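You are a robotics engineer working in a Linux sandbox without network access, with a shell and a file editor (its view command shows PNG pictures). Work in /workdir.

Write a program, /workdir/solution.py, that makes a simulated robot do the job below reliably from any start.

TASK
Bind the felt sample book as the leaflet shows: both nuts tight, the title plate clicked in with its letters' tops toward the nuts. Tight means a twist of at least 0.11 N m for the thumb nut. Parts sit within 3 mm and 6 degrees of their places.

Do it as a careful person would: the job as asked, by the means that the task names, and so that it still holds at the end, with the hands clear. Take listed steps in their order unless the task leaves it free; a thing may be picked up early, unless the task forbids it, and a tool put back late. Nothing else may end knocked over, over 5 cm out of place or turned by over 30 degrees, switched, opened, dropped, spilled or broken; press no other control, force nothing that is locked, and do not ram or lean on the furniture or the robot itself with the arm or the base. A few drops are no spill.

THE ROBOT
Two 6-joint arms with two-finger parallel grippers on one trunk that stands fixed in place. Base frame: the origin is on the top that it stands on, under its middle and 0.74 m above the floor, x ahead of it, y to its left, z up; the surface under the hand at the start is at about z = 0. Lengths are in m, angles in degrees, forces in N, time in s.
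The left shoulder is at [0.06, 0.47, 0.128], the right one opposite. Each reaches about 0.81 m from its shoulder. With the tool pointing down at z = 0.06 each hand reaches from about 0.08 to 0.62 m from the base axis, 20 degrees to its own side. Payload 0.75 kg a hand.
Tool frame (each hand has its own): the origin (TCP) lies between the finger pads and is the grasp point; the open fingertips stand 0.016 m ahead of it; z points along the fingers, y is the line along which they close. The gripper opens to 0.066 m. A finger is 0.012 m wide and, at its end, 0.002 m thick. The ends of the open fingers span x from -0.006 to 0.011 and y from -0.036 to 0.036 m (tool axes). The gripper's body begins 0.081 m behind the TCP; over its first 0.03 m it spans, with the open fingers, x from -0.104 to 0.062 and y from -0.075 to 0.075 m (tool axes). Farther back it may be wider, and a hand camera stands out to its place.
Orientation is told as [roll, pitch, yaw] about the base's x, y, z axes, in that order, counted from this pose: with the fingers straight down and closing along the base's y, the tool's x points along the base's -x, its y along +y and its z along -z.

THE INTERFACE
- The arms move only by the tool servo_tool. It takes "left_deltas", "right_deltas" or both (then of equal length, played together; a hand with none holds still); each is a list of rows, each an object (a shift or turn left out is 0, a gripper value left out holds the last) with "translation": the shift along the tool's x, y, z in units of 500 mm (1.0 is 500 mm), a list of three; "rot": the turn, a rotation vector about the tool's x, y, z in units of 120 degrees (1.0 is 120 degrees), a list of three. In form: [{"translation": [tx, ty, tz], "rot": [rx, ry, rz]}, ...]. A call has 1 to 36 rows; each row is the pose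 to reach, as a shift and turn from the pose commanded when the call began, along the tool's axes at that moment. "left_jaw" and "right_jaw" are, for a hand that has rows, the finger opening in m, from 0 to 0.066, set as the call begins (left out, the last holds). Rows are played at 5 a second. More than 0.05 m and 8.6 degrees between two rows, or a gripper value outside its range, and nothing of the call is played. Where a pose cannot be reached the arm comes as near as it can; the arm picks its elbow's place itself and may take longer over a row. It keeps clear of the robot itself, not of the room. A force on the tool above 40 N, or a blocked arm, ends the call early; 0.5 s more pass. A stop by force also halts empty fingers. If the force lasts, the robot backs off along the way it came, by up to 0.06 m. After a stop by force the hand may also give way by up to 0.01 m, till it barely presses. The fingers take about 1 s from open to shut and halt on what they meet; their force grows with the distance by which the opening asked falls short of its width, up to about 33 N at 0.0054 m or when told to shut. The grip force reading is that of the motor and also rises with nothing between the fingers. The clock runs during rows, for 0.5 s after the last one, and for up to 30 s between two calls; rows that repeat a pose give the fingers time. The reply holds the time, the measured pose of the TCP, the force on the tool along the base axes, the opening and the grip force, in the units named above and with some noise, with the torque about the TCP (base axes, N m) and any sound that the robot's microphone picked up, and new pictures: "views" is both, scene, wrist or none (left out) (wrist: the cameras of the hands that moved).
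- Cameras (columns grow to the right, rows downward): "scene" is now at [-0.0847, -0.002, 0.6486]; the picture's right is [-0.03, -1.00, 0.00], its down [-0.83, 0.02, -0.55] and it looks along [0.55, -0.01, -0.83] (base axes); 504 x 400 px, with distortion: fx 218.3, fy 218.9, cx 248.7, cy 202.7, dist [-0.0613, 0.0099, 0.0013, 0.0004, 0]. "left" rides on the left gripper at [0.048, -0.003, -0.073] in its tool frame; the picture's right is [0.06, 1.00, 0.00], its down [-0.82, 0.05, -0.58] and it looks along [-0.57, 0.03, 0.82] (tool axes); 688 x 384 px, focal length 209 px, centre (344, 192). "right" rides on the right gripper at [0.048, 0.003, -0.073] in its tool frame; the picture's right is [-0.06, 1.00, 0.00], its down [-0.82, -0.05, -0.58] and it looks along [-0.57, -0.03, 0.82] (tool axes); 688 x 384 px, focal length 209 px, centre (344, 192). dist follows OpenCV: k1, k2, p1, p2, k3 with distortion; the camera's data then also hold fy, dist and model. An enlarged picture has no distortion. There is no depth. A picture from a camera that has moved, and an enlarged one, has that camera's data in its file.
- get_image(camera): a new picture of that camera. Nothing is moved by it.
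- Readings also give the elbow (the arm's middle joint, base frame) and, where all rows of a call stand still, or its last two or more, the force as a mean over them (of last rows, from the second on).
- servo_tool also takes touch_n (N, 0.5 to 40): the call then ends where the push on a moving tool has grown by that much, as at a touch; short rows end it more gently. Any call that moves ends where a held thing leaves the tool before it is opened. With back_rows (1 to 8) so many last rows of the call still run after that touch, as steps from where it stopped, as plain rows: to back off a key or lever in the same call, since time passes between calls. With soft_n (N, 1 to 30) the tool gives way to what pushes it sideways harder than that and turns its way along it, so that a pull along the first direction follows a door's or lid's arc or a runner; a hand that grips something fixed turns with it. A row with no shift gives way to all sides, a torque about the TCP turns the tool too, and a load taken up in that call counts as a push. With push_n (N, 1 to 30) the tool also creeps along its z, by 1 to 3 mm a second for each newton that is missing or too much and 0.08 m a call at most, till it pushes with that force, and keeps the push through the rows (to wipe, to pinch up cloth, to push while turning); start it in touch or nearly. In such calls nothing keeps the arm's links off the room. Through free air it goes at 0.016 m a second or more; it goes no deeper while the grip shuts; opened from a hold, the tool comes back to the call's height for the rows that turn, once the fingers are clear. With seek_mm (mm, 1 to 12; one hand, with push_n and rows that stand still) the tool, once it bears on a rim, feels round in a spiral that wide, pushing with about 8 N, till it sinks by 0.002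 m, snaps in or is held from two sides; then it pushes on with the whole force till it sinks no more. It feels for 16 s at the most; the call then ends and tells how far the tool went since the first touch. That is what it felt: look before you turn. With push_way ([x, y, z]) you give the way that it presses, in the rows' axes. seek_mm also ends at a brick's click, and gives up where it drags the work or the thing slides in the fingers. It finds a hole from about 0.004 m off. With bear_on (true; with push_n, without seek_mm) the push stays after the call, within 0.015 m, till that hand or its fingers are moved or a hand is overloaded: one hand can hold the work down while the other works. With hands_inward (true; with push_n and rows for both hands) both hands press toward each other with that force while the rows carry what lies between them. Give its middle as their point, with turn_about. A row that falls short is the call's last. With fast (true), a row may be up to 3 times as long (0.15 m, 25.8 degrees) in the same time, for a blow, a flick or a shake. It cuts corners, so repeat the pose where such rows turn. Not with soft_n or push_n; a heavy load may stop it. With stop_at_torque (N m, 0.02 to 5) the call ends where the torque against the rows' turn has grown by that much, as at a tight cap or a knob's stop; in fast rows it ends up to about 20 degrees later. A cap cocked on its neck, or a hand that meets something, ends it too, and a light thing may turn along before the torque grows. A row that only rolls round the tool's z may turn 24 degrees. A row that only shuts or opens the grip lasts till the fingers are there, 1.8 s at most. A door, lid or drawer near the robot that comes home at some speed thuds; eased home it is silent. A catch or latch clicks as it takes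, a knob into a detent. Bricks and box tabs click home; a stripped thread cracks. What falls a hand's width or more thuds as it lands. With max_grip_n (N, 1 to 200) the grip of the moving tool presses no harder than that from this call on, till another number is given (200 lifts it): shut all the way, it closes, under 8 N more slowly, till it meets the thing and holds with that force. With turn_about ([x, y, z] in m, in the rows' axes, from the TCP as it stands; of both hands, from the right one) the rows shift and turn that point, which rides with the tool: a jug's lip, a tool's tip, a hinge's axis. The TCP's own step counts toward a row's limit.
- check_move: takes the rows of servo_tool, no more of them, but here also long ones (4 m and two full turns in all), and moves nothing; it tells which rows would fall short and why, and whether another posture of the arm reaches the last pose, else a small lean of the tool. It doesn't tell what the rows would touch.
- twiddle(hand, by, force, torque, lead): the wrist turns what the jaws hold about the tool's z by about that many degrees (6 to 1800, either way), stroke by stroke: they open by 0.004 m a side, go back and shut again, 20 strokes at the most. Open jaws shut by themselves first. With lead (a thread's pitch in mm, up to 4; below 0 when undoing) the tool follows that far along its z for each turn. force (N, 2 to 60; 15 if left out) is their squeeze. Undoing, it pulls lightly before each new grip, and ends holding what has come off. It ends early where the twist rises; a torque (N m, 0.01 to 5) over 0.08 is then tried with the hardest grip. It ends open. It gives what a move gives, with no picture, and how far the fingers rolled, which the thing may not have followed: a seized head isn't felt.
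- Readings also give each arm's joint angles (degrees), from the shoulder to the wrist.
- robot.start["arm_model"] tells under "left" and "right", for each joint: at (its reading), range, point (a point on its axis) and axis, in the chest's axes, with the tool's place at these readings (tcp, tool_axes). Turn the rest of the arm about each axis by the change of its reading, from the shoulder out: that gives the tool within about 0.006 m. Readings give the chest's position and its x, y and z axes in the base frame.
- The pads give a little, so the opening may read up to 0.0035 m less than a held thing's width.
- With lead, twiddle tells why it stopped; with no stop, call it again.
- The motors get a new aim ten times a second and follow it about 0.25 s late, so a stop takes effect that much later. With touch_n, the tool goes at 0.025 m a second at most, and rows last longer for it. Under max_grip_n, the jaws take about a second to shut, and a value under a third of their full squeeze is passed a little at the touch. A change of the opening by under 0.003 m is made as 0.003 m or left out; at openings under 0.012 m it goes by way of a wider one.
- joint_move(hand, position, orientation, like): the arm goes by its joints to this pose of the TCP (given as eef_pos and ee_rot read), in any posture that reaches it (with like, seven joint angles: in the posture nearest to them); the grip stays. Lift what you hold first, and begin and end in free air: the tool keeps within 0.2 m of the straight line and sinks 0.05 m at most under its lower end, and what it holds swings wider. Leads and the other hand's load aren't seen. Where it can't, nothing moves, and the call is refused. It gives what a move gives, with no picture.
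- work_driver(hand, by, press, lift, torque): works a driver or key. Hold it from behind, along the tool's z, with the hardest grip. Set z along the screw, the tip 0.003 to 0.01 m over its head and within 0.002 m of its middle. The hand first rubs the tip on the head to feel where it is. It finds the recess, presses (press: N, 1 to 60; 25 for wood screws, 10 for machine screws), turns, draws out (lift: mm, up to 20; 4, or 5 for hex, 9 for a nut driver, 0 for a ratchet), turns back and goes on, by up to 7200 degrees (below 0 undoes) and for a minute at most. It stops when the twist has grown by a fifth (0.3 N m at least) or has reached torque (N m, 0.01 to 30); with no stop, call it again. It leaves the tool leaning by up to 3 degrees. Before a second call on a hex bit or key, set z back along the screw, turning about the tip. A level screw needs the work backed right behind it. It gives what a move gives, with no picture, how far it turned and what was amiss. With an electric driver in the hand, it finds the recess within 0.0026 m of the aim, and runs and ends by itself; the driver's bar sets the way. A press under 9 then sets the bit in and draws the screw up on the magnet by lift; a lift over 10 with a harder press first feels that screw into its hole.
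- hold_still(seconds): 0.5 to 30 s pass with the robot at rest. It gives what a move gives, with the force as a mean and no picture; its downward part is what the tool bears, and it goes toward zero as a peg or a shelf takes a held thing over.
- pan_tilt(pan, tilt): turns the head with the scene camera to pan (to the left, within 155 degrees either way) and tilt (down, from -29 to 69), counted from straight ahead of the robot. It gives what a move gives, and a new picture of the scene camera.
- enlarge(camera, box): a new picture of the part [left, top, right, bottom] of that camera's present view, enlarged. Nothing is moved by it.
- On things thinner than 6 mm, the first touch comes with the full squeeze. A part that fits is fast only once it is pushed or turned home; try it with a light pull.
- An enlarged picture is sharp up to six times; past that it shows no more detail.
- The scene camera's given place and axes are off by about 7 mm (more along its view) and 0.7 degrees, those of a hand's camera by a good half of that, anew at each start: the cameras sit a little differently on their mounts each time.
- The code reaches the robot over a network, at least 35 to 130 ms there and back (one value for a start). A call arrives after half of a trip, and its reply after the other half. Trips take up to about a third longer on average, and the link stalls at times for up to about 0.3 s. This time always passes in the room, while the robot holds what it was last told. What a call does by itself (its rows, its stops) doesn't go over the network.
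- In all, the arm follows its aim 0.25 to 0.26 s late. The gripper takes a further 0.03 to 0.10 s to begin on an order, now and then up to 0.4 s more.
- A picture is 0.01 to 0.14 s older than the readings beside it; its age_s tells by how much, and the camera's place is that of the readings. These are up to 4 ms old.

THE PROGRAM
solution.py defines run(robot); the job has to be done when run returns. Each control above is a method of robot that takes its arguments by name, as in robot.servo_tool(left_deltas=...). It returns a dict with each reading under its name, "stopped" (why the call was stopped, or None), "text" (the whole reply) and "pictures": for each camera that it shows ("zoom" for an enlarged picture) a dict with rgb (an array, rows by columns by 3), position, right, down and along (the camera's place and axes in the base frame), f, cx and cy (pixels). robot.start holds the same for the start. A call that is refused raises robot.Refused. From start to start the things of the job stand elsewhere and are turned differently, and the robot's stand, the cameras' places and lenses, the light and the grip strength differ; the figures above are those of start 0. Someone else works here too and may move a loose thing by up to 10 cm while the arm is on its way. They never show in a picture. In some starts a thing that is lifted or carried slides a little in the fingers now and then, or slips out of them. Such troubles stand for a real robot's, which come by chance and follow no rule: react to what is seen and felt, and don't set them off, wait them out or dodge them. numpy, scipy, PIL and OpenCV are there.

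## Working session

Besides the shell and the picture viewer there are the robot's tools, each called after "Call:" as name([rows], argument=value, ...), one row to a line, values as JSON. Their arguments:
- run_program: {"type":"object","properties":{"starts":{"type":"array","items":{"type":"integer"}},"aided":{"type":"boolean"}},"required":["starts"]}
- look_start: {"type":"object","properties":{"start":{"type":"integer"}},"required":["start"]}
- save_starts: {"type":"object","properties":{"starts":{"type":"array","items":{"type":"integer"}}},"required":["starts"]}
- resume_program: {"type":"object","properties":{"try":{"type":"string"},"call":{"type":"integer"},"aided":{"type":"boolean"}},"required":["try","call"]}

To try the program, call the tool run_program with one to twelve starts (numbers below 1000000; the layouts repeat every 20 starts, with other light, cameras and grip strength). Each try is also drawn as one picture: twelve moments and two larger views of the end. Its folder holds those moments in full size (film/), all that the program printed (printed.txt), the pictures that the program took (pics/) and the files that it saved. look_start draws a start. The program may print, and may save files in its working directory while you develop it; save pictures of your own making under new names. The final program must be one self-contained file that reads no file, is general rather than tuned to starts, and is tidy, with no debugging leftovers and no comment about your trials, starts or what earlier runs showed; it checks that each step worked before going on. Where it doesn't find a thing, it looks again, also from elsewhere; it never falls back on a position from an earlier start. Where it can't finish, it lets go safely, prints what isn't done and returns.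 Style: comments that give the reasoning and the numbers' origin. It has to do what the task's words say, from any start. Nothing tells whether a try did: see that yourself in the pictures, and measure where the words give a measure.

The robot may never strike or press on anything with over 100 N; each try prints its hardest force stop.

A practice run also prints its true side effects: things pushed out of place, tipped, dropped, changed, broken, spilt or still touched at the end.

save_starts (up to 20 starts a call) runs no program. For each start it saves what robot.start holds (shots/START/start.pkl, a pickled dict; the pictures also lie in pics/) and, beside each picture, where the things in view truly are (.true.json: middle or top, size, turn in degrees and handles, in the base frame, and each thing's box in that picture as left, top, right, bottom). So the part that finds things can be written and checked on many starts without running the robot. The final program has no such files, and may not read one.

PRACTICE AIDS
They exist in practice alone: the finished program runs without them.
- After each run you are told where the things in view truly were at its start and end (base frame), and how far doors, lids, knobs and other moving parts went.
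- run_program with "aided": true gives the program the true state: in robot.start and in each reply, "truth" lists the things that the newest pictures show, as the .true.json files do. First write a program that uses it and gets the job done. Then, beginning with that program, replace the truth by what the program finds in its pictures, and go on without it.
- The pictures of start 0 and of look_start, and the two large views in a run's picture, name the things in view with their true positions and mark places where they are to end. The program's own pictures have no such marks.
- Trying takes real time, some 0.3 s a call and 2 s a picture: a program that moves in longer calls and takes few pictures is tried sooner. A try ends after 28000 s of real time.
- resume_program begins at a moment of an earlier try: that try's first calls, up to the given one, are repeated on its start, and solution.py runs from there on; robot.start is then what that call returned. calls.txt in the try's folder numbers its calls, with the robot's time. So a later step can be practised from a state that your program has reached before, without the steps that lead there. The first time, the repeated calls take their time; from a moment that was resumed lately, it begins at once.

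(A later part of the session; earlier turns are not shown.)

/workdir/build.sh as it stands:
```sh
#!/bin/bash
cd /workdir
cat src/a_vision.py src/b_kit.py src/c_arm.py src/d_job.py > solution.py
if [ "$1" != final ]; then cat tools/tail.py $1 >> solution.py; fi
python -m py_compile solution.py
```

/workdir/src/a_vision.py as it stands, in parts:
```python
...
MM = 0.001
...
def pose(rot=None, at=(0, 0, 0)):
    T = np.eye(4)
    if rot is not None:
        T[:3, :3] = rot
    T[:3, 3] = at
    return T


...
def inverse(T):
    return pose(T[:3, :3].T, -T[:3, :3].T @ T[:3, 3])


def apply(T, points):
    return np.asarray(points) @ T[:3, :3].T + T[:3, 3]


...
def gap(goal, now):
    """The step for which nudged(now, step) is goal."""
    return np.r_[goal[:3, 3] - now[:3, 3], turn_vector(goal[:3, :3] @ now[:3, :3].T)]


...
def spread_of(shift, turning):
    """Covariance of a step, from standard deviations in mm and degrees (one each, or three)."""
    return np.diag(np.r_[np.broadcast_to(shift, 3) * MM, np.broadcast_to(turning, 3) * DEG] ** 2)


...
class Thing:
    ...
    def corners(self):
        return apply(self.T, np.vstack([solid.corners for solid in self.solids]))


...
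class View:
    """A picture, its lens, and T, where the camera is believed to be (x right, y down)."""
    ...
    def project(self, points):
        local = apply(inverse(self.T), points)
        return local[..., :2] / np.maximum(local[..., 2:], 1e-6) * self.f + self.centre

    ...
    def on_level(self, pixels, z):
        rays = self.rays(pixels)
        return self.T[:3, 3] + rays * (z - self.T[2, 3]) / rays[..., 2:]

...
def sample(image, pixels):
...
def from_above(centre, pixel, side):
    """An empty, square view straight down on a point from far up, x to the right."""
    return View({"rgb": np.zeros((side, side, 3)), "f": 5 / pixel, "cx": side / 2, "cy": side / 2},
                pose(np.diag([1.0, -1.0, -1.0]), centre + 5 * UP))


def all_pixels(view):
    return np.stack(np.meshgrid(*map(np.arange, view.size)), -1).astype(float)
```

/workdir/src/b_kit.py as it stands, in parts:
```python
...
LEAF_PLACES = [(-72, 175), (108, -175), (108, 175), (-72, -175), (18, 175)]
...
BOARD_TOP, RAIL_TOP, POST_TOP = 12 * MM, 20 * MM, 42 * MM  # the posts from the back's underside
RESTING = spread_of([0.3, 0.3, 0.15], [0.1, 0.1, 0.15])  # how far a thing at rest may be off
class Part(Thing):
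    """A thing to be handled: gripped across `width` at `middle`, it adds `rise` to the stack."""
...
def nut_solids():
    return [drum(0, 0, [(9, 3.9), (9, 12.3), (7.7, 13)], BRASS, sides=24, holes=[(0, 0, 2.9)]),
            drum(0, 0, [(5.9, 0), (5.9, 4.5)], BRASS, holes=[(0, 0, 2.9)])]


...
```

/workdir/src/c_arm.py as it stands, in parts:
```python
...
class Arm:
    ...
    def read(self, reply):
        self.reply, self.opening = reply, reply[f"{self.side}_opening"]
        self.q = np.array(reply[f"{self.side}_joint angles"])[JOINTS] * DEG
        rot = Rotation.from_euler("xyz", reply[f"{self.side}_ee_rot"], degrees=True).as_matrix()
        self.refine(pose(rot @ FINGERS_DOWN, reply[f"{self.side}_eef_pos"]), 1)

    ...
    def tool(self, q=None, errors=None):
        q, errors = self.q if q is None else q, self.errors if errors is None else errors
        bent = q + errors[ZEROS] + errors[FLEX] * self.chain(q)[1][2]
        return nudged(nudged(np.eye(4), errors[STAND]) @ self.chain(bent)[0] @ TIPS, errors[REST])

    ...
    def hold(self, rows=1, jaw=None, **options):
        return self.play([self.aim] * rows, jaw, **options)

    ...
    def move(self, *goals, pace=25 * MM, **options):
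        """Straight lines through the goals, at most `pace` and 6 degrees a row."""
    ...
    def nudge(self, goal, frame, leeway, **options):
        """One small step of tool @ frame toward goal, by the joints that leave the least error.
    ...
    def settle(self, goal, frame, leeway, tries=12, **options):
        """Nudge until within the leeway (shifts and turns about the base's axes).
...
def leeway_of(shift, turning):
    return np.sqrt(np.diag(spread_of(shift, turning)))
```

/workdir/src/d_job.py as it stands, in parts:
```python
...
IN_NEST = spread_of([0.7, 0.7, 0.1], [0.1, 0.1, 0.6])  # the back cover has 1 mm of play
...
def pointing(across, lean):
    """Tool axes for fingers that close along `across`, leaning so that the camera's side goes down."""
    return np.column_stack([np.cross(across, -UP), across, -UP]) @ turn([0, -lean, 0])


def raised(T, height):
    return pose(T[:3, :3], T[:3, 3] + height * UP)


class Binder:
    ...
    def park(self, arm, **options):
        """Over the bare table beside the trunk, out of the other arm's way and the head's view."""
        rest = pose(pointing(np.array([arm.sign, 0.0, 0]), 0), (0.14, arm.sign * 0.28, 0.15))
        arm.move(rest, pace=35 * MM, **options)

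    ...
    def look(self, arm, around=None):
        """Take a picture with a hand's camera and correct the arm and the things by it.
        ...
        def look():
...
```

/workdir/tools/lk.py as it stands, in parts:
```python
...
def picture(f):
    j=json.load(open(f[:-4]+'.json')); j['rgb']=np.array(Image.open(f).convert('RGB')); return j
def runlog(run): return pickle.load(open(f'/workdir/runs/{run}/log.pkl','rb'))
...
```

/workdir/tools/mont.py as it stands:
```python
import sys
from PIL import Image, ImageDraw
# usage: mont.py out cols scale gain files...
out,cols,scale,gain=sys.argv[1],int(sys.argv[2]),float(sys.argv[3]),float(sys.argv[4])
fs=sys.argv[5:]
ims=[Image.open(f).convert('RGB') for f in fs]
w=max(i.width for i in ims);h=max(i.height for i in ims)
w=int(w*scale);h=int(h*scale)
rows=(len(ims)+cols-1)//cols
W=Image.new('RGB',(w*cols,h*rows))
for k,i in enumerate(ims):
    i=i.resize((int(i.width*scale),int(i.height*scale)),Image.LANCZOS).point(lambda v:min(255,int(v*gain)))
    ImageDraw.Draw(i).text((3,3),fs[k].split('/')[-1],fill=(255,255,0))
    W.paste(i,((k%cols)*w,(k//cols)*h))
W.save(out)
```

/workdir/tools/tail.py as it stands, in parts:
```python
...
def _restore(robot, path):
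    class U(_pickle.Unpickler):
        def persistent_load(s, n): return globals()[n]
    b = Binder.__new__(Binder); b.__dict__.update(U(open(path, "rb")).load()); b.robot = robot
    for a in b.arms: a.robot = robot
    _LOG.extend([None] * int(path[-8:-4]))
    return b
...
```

```bash
cd /workdir; grep -E "^(==|aligned|engaged|seen|ledge|lies|shut)" runs/016_start0/printed.txt | cut -c1-100; python tools/mont.py pics/m.png 2 0.75 1 runs/016_start0/look0{41,44,45,49}.jpg
```

```text
== green leaf
shut 0.0508 33.6 [ -18.93   -3.98    0.26 1000.  ]
aligned [-0.12  0.11  2.26  0.14  0.29 -0.17] [-0.3, 0.9, -0.6]
engaged [-0.87  0.23 -7.41  0.85  0.71 -0.09] [-1.0, 2.3, -1.4]
seen [-0.16  0.2  -7.37  0.61  0.75 -0.04] [-1.0, 2.3, -1.4]
ledge [ -0.75  -0.1  -18.53   1.37   1.14  -0.  ] [2.5, -4.2, -1.0]
lies True [ 0.8  -0.39  0.45 -0.01  0.39  0.04]
== spacer 1
shut 0.0148 33.0 [   0.08   -2.11   -0.43 1000.  ]
aligned [ 0.45 -0.12  1.56  0.14 -0.14  0.1 ] [0.1, -0.7, -0.9]
engaged [ 0.17  1.08 -5.59  1.13  0.33  0.03] [0.5, -0.5, -2.2]
seen [ 0.89  1.17 -5.85  0.92  0.31  0.15] [0.5, -0.5, -2.2]
ledge [ -0.78  -0.1  -13.15   0.64   0.48  -0.06] [1.2, -1.1, -0.2]
lies False [-0.74 -0.3  -0.93 -0.9  -0.08  0.22]
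== blue leaf
shut 0.0508 32.8 [ -18.15    2.38    0.93 1000.  ]
aligned [ 0.06 -0.31  2.28 -0.32  0.27  0.1 ] [-1.2, -2.1, 0.1]
engaged [-0.42 -0.88 -6.37 -0.79  0.43  0.13] [1.5, 3.6, 1.2]
seen [-0.29 -0.78 -6.27 -0.75  0.41 -0.12] [1.5, 3.6, 1.2]
ledge [  0.15   0.41 -15.55  -0.92   0.63   0.01] [-1.6, -4.2, -1.9]
lies True [-0.01 -0.45  0.75 -0.29 -0.89 -0.34]
== spacer 2
shut 0.0148 33.1 [  -0.27    1.98    0.25 1000.  ]
aligned [-0.4   0.21  3.22  0.    0.02  0.09] [0.0, 1.4, 0.7]
engaged [ 0.53  0.66 -5.81 -0.52  0.23 -0.04] [-1.1, 0.3, -0.9]
seen [ 0.56  0.73 -4.88 -1.35 -0.04  0.14] [-1.1, 0.3, -0.9]
ledge [  0.19  -0.31 -11.31  -1.92   0.32  -0.16] [-2.5, -4.0, -1.9]
lies False [-0.57 -0.03 -0.34 -0.44 -0.01  0.05]
== red leaf
shut 0.0508 33.0 [ -18.77   -1.85    0.66 1000.  ]
aligned [-0.33  0.29  3.35  0.06 -0.01 -0.17] [-3.8, 5.1, -2.0]
engaged [ 0.11  0.19 -6.62  0.68  0.32  0.01] [0.4, 0.2, -2.0]
seen [ 0.65 -0.32 -6.76  0.75  0.37  0.23] [0.4, 0.2, -2.0]
ledge [-0.51  0.63 -9.94  1.11  0.59  0.1 ] [-3.0, 3.8, -0.7]
ledge [  0.04  -0.6  -16.4    1.34   0.49   0.1 ] [3.1, -6.9, 0.1]
lies True [ 0.29  0.01  0.09  0.16 -0.45 -0.12]
== spacer 3
shut 0.0148 32.9 [  -1.11   -2.38   -0.44 1000.  ]
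aligned [-0.04 -0.4   2.03  0.08  0.31  0.15] [-0.1, -1.4, -0.7]
engaged [-0.68 -0.82 -2.62  0.28  0.55 -0.1 ] [2.9, -3.7, -0.3]
seen [ 0.69 -0.05 -2.77  0.06  0.34 -0.2 ] [2.9, -3.7, -0.3]
ledge [ -0.69  -0.33 -16.56   0.9    0.91  -0.01] [-2.3, 3.4, -2.7]
lies False [-0.1   0.39  0.03 -0.71 -0.06 -0.21]
== yellow leaf
shut 0.0508 32.4 [ -16.7     3.74    0.48 1000.  ]
aligned [ 0.36 -0.16  2.48 -0.04 -0.04  0.11] [3.0, 4.6, 1.2]
engaged [ 0.13 -0.19 -2.78 -0.36  0.07  0.09] [-0.1, -1.6, -0.5]
seen [ 0.39 -0.12 -2.64 -0.34  0.22  0.1 ] [-0.1, -1.6, -0.5]
ledge [  1.     0.91 -13.31  -0.73   0.39  -0.2 ] [2.2, 3.6, -0.5]
lies True [-0.04 -0.36  0.31  0.08 -0.76 -0.53]
== spacer 4
shut 0.0148 32.7 [   0.24    1.66   -0.59 1000.  ]
aligned [-0.31  0.24  2.96 -0.15  0.17 -0.18] [-1.3, -2.2, -1.1]
engaged [-0.16 -0.82 -1.99 -0.55  0.24 -0.36] [1.3, 2.8, 1.3]
aligned [-0.08  0.28  1.4  -0.26  0.14  0.08] [0.1, 1.1, -0.3]
engaged [-0.68  0.2  -2.14 -0.5   0.42  0.15] [1.6, 3.8, -0.2]
seen [-0.27 -1.06 -2.53  1.01  0.2   0.24] [1.6, 3.8, -0.2]
ledge [  0.4    0.46 -13.97   1.     0.4   -0.21] [0.2, 1.1, -0.5]
lies True [-0.48 -0.96  2.9  -2.72 -0.04  0.65]
== pink leaf
shut 0.0508 33.5 [ -16.94   -2.07    0.42 1000.  ]
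aligned [ 0.33 -0.24  3.7  -0.03 -0.25 -0.3 ] [-0.6, -1.1, -0.7]
engaged [-0.37 -0.3  -5.08  0.76  0.36  0.03] [-2.6, 4.2, -2.0]
seen [ 0.45  0.61 -5.24  0.87  0.42  0.09] [-2.6, 4.2, -2.0]
ledge [ -0.31   0.3  -17.47   1.41   1.     0.21] [0.7, -0.9, -0.1]
lies True [ 0.43  0.75 -0.32  0.32  0.41  0.07]
== spacer 5
shut 0.0148 32.6 [   0.02   -2.66   -0.13 1000.  ]
aligned [-0.24 -0.27  2.21  0.08  0.43  0.04] [2.4, -2.8, 0.3]
engaged [-0.97 -0.27 -4.12  0.39  0.65  0.06] [2.4, -4.4, -0.6]
seen [-0.02  0.48 -4.06  0.28  0.5  -0.01] [2.4, -4.4, -0.6]
ledge [ -1.18   0.1  -13.7    0.54   0.59   0.3 ] [-1.6, 1.9, -3.5]
lies False [ 0.35 -0.2   0.62  1.44 -0.08 -0.02]
== front cover
shut 0.0508 33.0 [ -17.72    2.89    1.83 1000.  ]
aligned [-0.38  0.28  2.63  0.03  0.67  0.04] [0.2, -0.1, -1.3]
engaged [-1.22 -1.08 -8.12 -0.97  1.29  0.05] [-1.4, -2.7, -2.0]
seen [-0.91 -1.04 -8.66 -1.04  1.56  0.04] [-1.4, -2.7, -2.0]
ledge [ -0.11   0.59 -11.74  -0.94   1.33   0.01] [2.0, 3.5, 1.1]
lies True [ 0.15  0.51 -0.01 -0.19 -1.82  0.08]
```

View /workdir/pics/m.png

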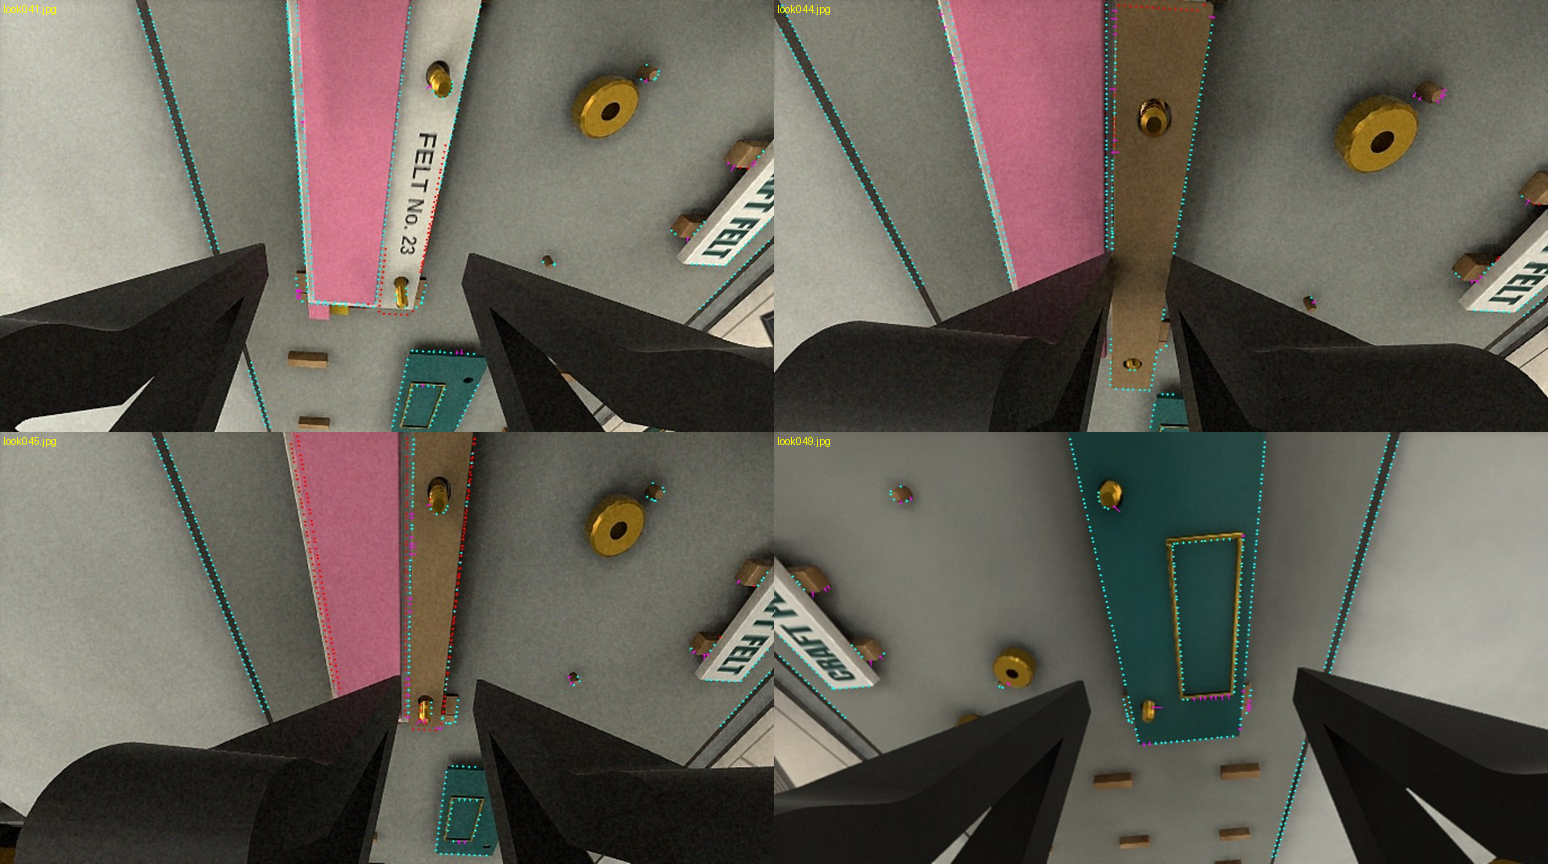

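```bash
cd /workdir; cat > /tmp/x3.py <<'E'
def _run(robot):
    b = _restore(robot, "/workdir/runs/016_start0/state0295.pkl")
    L, R = b.arms
    k = b.kit
    for p in k.pages[:-1]: p.spread=None
    b.park(R)
    for x, y in ((65, 69), (23, 30)):
        n = Part("nut%d" % x, nut_solids(), k.board.T @ pose(at=np.array([x, y, 12.2]) * MM), (0, 0, 0), 18, 13)
        n.spread = spread_of([1.5,1.5,0.15], 0.1); k.nuts.append(n)
    nut = k.nuts[0]
    grip = pose(pointing(np.array([1., 0, 0]), 0), (0, 0, 5 * MM))
    L.move(raised(nut.T @ grip, 0.07), raised(nut.T @ grip, 0.02), jaw=0.034)
    print([t.name for t in b.look(L)])
    for n in k.nuts: n.spread = RESTING
    print(L.settle(nut.T @ grip, np.eye(4), leeway_of([1, 0.6, 1], [0.7, 0.7, 5])), gap(nut.T @ grip, L.tool()) / leeway_of(1, 1))
    L.hold(1, jaw=0)
    print("shut", L.opening, inverse(nut.T) @ L.tool()[:, 3] / MM)
    L.held, L.grip, nut.rides = nut, inverse(L.tool()) @ nut.T, True
    tip = lambda h, aside=0: k.back.T @ pose(at=(aside, 0.04, POST_TOP + h))
    L.move(raised(L.tool(), 0.05), tip(0.012, 0.0) @ inverse(L.grip))
    k.back.spread = IN_NEST
    was = L.grip
    b.look(L); print("grip", gap(L.grip, was) / leeway_of(1, 1), L.grip[:3, 3] / MM)
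    b.look(L, np.vstack([nut.corners(), tip(-0.012)[:3, 3]]))
    print("grip", gap(L.grip, was) / leeway_of(1, 1), L.grip[:3, 3] / MM)
    k.back.spread = RESTING
    def show(what): print(what, gap(L.tool() @ L.grip, tip(0))[:5] / leeway_of(1, 1)[:5], L.reply["left_force"], L.reply["left_torque"], L.opening)
    L.move(tip(0.004) @ inverse(L.grip), pace=4*MM)
    L.settle(tip(0.002), L.grip, leeway_of([0.4, 0.4, 1.2], [0.7, 0.7, 30]), tries=25); show("aligned")
    L.nudge(tip(-0.005), L.grip, leeway_of([0.4, 0.4, 2], [2, 2, 30]), touching=True); show("down")
    b.look(L, np.vstack([nut.corners(), tip(-0.012)[:3, 3]])); show("seen")
    b.checkpoint("on tip")
    for i in range(3):
        r = robot.twiddle(hand="left", by=360, force=15, lead=1.0); L.read(r); print(r["text"].split("chest")[0][-700:] if i == 0 else r["text"][:300]); show("twiddled")
        robot.get_image(camera="left")
E
./build.sh /tmp/x3.py
```

```text
(no output)
```

Call:
resume_program(try="016_start0", call=295)

```text
start 0: the program ran to its end; ended at 439 s after 37 calls; force stops 0; side effects: none; picture: runs/017_start0/film.png
truly, at the start (base frame, m): green sample leaf middle [0.275, 0.164, 0.022], turned -90.0 degrees; spacer strip middle [0.275, 0.325, 0.022], turned -90.0 degrees; blue sample leaf middle [0.455, -0.186, 0.022], turned -90.0 degrees; spacer strip middle [0.365, 0.325, 0.022], turned -90.0 degrees; red sample leaf middle [0.455, 0.164, 0.022], turned -90.0 degrees; spacer strip middle [0.455, 0.325, 0.022], turned -90.0 degrees; yellow sample leaf middle [0.275, -0.186, 0.022], turned -90.0 degrees; spacer strip middle [0.275, -0.345, 0.022], turned -90.0 degrees; pink sample leaf middle [0.365, 0.164, 0.022], turned -90.0 degrees; spacer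 strip middle [0.365, -0.345, 0.022], turned -90.0 degrees; front cover middle [0.365, -0.181, 0.023], turned -90.0 degrees; thumb nut middle [0.43, 0.059, 0.019], turned 75.0 degrees; thumb nut middle [0.388, 0.02, 0.019], turned -176.0 degrees; title plate middle [0.465, -0.01, 0.023], turned -90.0 degrees; back cover middle [0.305, -0.01, 0.033], turned -90.0 degrees; sample book kit board middle [0.365, -0.01, 0.01], turned -90.0 degrees
truly, at the end (base frame, m): green sample leaf middle [0.304, -0.011, 0.019], turned -90.0 degrees; blue sample leaf middle [0.304, -0.011, 0.024], turned -90.0 degrees; red sample leaf middle [0.304, -0.01, 0.029], turned -90.0 degrees; yellow sample leaf middle [0.304, -0.01, 0.034], turned -90.0 degrees; pink sample leaf middle [0.304, -0.01, 0.038], turned -90.0 degrees; front cover middle [0.305, -0.005, 0.043], turned -90.0 degrees; thumb nut middle [0.481, 0.088, 0.019], turned 76.0 degrees; thumb nut middle [0.388, 0.02, 0.019], turned -176.0 degrees; title plate middle [0.465, -0.01, 0.023], turned -90.0 degrees; back cover middle [0.305, -0.009, 0.033], turned -90.0 degrees; sample book kit board middle [0.365, -0.01, 0.01], turned -90.0 degrees; leaflet middle [0.625, -0.039, 0.133], turned -90.0 degrees
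  look 0 call 298 left blur 1.4 met 0.80 of 122 back cover:9/10 nut65:0/20 nut23:0/0
[]
True [0.45 0.13 0.55 0.45 0.03 0.18]
shut 0.0 [  -0.45    0.1     6.14 1000.  ]
  look 1 call 304 left blur 1.3 met 0.94 of 244 back cover:10/12 nut65:0/2 nut23:16/16
grip [-1.05  0.06 -0.1   0.04  0.25  0.  ] [-1.1   0.52  6.04]
  look 2 call 305 left blur 1.5 met 0.90 of 203 back cover:3/5 nut65:0/12 nut23:51/57
grip [-1.61  0.02 -0.15  0.01  0.37  0.  ] [-1.66  0.48  6.  ]
aligned [0.14 0.2  1.91 0.04 0.1 ] [-2.1, 2.3, -0.2] [0.05, 0.03, 0.0] 0.0
down [ 0.75 -0.8  -5.02  0.44  0.26] [-2.6, 3.2, -1.1] [-0.01, 0.01, 0.01] 0.0
  look 3 call 326 left blur 2.8 met 0.94 of 168 back cover:0/0 nut65:0/3 nut23:46/51
seen [ 1.68 -1.14 -4.57  0.52  0.35] [-2.6, 3.2, -1.1] [-0.01, 0.01, 0.01] 0.0
CHECKPOINT 326 on tip
  STOPPED 327 twiddle the jaws are shut, and hold nothing
clock: 434.6
left_eef_pos: [0.3224, 0.0344, 0.0719]
left_ee_rot: [-3.4, -0.8, -77.9]
left_force: [-1.0, 2.8, -1.5]
left_mean force: [-1.56, 2.8, -1.27]
left_torque: [-0.06, 0.0, 0.0]
left_opening: 0.0
left_gripper_force: 25.6
left_joint angles: [57.6, 34.3, 0.0, 69.3, 3.5, 76.9, -21.2]
left_elbow: [0.1771, 0.286, 0.342]
right_eef_pos: [0.1347, -0.2627, 0.1677]
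right_ee_rot: [-0.9, -3.2, 91.3]
right_force: [-0.4, 0.2, -0.6]
right_mean force: [0.08, 0.32, -0.36]
right_torque: [-0.02, 0.01, 0.02]
right_opening: 0.0578
right_gripper_force: 0.0
right_joint angles: [69.9, -27.6, 0.0, 128.0, 0.3, 76.3, -21.5]
right_elbow: [0.0299, -0.551, 0.422]

twiddled [ 1.27 -2.01 -4.25  0.36  0.27] [-1.0, 2.8, -1.5] [-0.06, 0.0, 0.0] 0.0
  STOPPED 329 twiddle the jaws are shut, and hold nothing
clock: 436.7
left_eef_pos: [0.3225, 0.0342, 0.0723]
left_ee_rot: [-3.4, -0.8, -77.9]
left_force: [-0.2, -0.5, 0.1]
left_mean force: [-0.7, 1.25, -0.75]
left_torque: [0.09, 0.09, -0.04]
left_opening: 0.0
left_gripper_force: 25.6
left_joint angles: [57.6, 34.3, 0.0, 69.3, 3.5, 76.9, -21.2]
left_elbow:
twiddled [ 1.37 -2.22 -3.85  0.31  0.25] [-0.2, -0.5, 0.1] [0.09, 0.09, -0.04] 0.0
  STOPPED 331 twiddle the jaws are shut, and hold nothing
clock: 438.8
left_eef_pos: [0.3224, 0.0341, 0.0724]
left_ee_rot: [-3.4, -0.8, -77.9]
left_force: [0.7, 0.2, 0.0]
left_mean force: [0.52, -0.84, 0.04]
left_torque: [0.08, 0.06, 0.0]
left_opening: 0.0
left_gripper_force: 26.0
left_joint angles: [57.6, 34.3, 0.0, 69.3, 3.5, 76.9, -21.2]
left_elbow: [0.
twiddled [ 1.27 -2.32 -3.75  0.3   0.24] [0.7, 0.2, 0.0] [0.08, 0.06, 0.0] 0.0
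real 20 cpu 2
```

```bash
cd /workdir; ls runs | tail -4; ls runs/017_start0; cat runs/017_start0/calls.txt | tail -40 | cut -c1-160 | head -12; python tools/mont.py pics/m.png 2 0.75 1 runs/017_start0/look00{0,1}.jpg
```

```text
014_start0
015_start0
016_start0
017_start0
calls.txt
film
film.png
log.pkl
look000.jpg
look001.jpg
look002.jpg
look003.jpg
pics
printed.txt
solution.py
state0326.pkl
293 391.0 s servo_tool
294 392.8 s servo_tool
295 392.8 s enlarge
296 395.8 s servo_tool
297 400.6 s servo_tool
298 400.6 s get_image
299 402.0 s servo_tool
300 403.1 s servo_tool
301 404.3 s servo_tool
302 405.4 s servo_tool
303 408.0 s servo_tool
304 408.0 s get_image
```

View /workdir/pics/m.png

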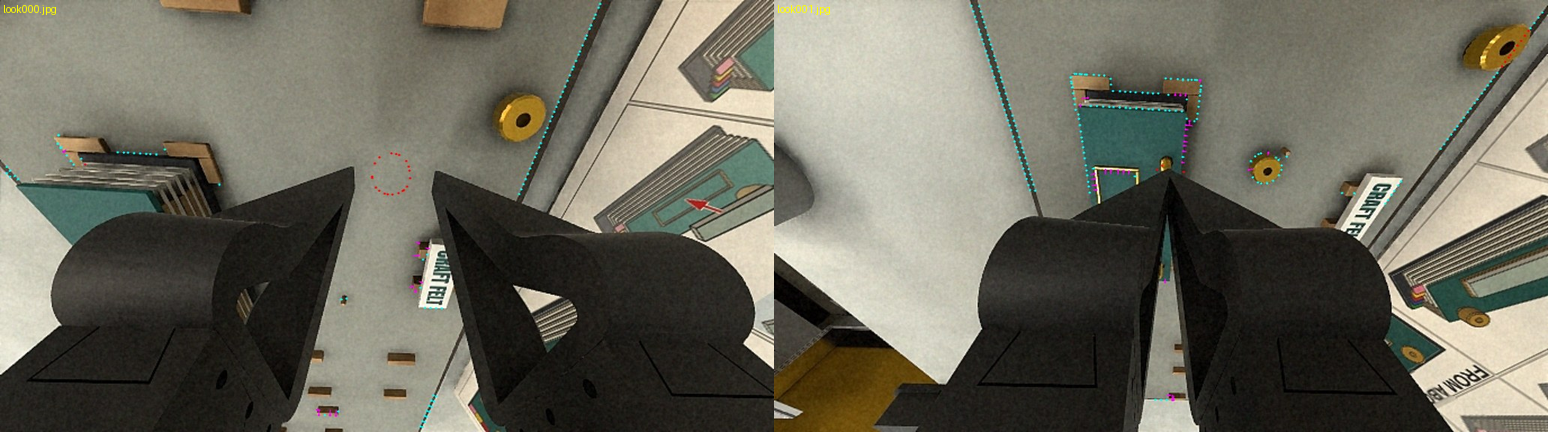

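```bash
cd /workdir; sed -i 's/nut = k.nuts\[0\]/nut = k.nuts[1]/; s/print(\[t.name for t in b.look(L)\])/assert nut in b.look(L)/; s/print(r\["text"\].split("chest")\[0\]\[-700:\] if i == 0 else r\["text"\]\[:300\])/print({a: v for a, v in r.items() if not a.startswith(("right", "chest", "text", "pictures", "head"))}, r["text"].split("clock")[0], r["text"].split("head pan")[1])/' /tmp/x3.py; ./build.sh /tmp/x3.py
```

```text
(no output)
```

Call:
resume_program(try="016_start0", call=295)

```text
start 0: the program ran to its end; ended at 401 s after 3 calls; force stops 0; side effects: none; picture: runs/018_start0/film.png
truly, at the start (base frame, m): green sample leaf middle [0.275, 0.164, 0.022], turned -90.0 degrees; spacer strip middle [0.275, 0.325, 0.022], turned -90.0 degrees; blue sample leaf middle [0.455, -0.186, 0.022], turned -90.0 degrees; spacer strip middle [0.365, 0.325, 0.022], turned -90.0 degrees; red sample leaf middle [0.455, 0.164, 0.022], turned -90.0 degrees; spacer strip middle [0.455, 0.325, 0.022], turned -90.0 degrees; yellow sample leaf middle [0.275, -0.186, 0.022], turned -90.0 degrees; spacer strip middle [0.275, -0.345, 0.022], turned -90.0 degrees; pink sample leaf middle [0.365, 0.164, 0.022], turned -90.0 degrees; spacer strip middle [0.365, -0.345, 0.022], turned -90.0 degrees; front cover middle [0.365, -0.181, 0.023], turned -90.0 degrees; thumb nut middle [0.43, 0.059, 0.019], turned 75.0 degrees; thumb nut middle [0.388, 0.02, 0.019], turned -176.0 degrees; title plate middle [0.465, -0.01, 0.023], turned -90.0 degrees; back cover middle [0.305, -0.01, 0.033], turned -90.0 degrees; sample book kit board middle [0.365, -0.01, 0.01], turned -90.0 degrees
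truly, at the end (base frame, m): green sample leaf middle [0.304, -0.011, 0.019], turned -90.0 degrees; spacer strip middle [0.322, -0.009, 0.02], turned -90.0 degrees; blue sample leaf middle [0.304, -0.011, 0.024], turned -90.0 degrees; spacer strip middle [0.323, -0.009, 0.04], turned -91.0 degrees; red sample leaf middle [0.304, -0.01, 0.029], turned -90.0 degrees; spacer strip middle [0.323, -0.01, 0.03], turned -90.0 degrees; yellow sample leaf middle [0.304, -0.01, 0.034], turned -90.0 degrees; spacer strip middle [0.323, -0.01, 0.025], turned -90.0 degrees; pink sample leaf middle [0.304, -0.01, 0.038], turned -90.0 degrees; spacer strip middle [0.322, -0.01, 0.035], turned -90.0 degrees; front cover middle [0.305, -0.005, 0.043], turned -90.0 degrees; thumb nut middle [0.43, 0.059, 0.019], turned 75.0 degrees; thumb nut middle [0.416, -0.032, 0.019], turned 176.0 degrees; title plate middle [0.465, -0.01, 0.023], turned -90.0 degrees; sample book kit board middle [0.365, -0.01, 0.01], turned -90.0 degrees; back cover middle [0.305, -0.009, 0.033], turned -90.0 degrees
  look 0 call 298 left blur 1.3 met 0.89 of 305 back cover:16/22 nut65:28/31 nut23:0/21
Traceback (most recent call last):
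  File "solution.py", line 990, in run
    _run(_Logged(robot))
    ~~~~^^^^^^^^^^^^^^^^
  File "solution.py", line 1007, in _run
    assert nut in b.look(L)
           ^^^^^^^^^^^^^^^^
AssertionError

real 4 cpu 1
```

```bash
cd /workdir; cat > /tmp/q.py <<'E'
import sys; sys.path.insert(0,'tools')
from lk import *
L=runlog('016_start0'); fs=sorted(f for f in glob.glob('runs/016_start0/pics/*.png') if 'scene' not in f)[-len(L['looks']):]
ims=[]
for i in (42,46):
    l=L['looks'][i]; v=View(picture(fs[i]),l['T']); B=l['things']['board']
    s=1 if l['side']=='left' else -1
    g=from_above(np.zeros(3),0.5*MM,600); P=g.on_level(all_pixels(g),0)+[0,s*0.175,0.02]
    im=np.clip(sample(v.rgb,v.project(apply(B,P)))*1.8,0,255).astype('u1')
    for x,y in LEAF_PLACES+[(18,-175)]:
        for t in(-1,1):
            a=g.project(np.array([[x-18-14,y-s*175+t*50-4,0],[x-18+14,y-s*175+t*50+4,0]])*MM).round().astype(int); cv2.rectangle(im,tuple(a[0]),tuple(a[1]),(0,255,255),1)
    ims.append(im)
show(ims,2)
E
python /tmp/q.py
```

```text
(no output)
```

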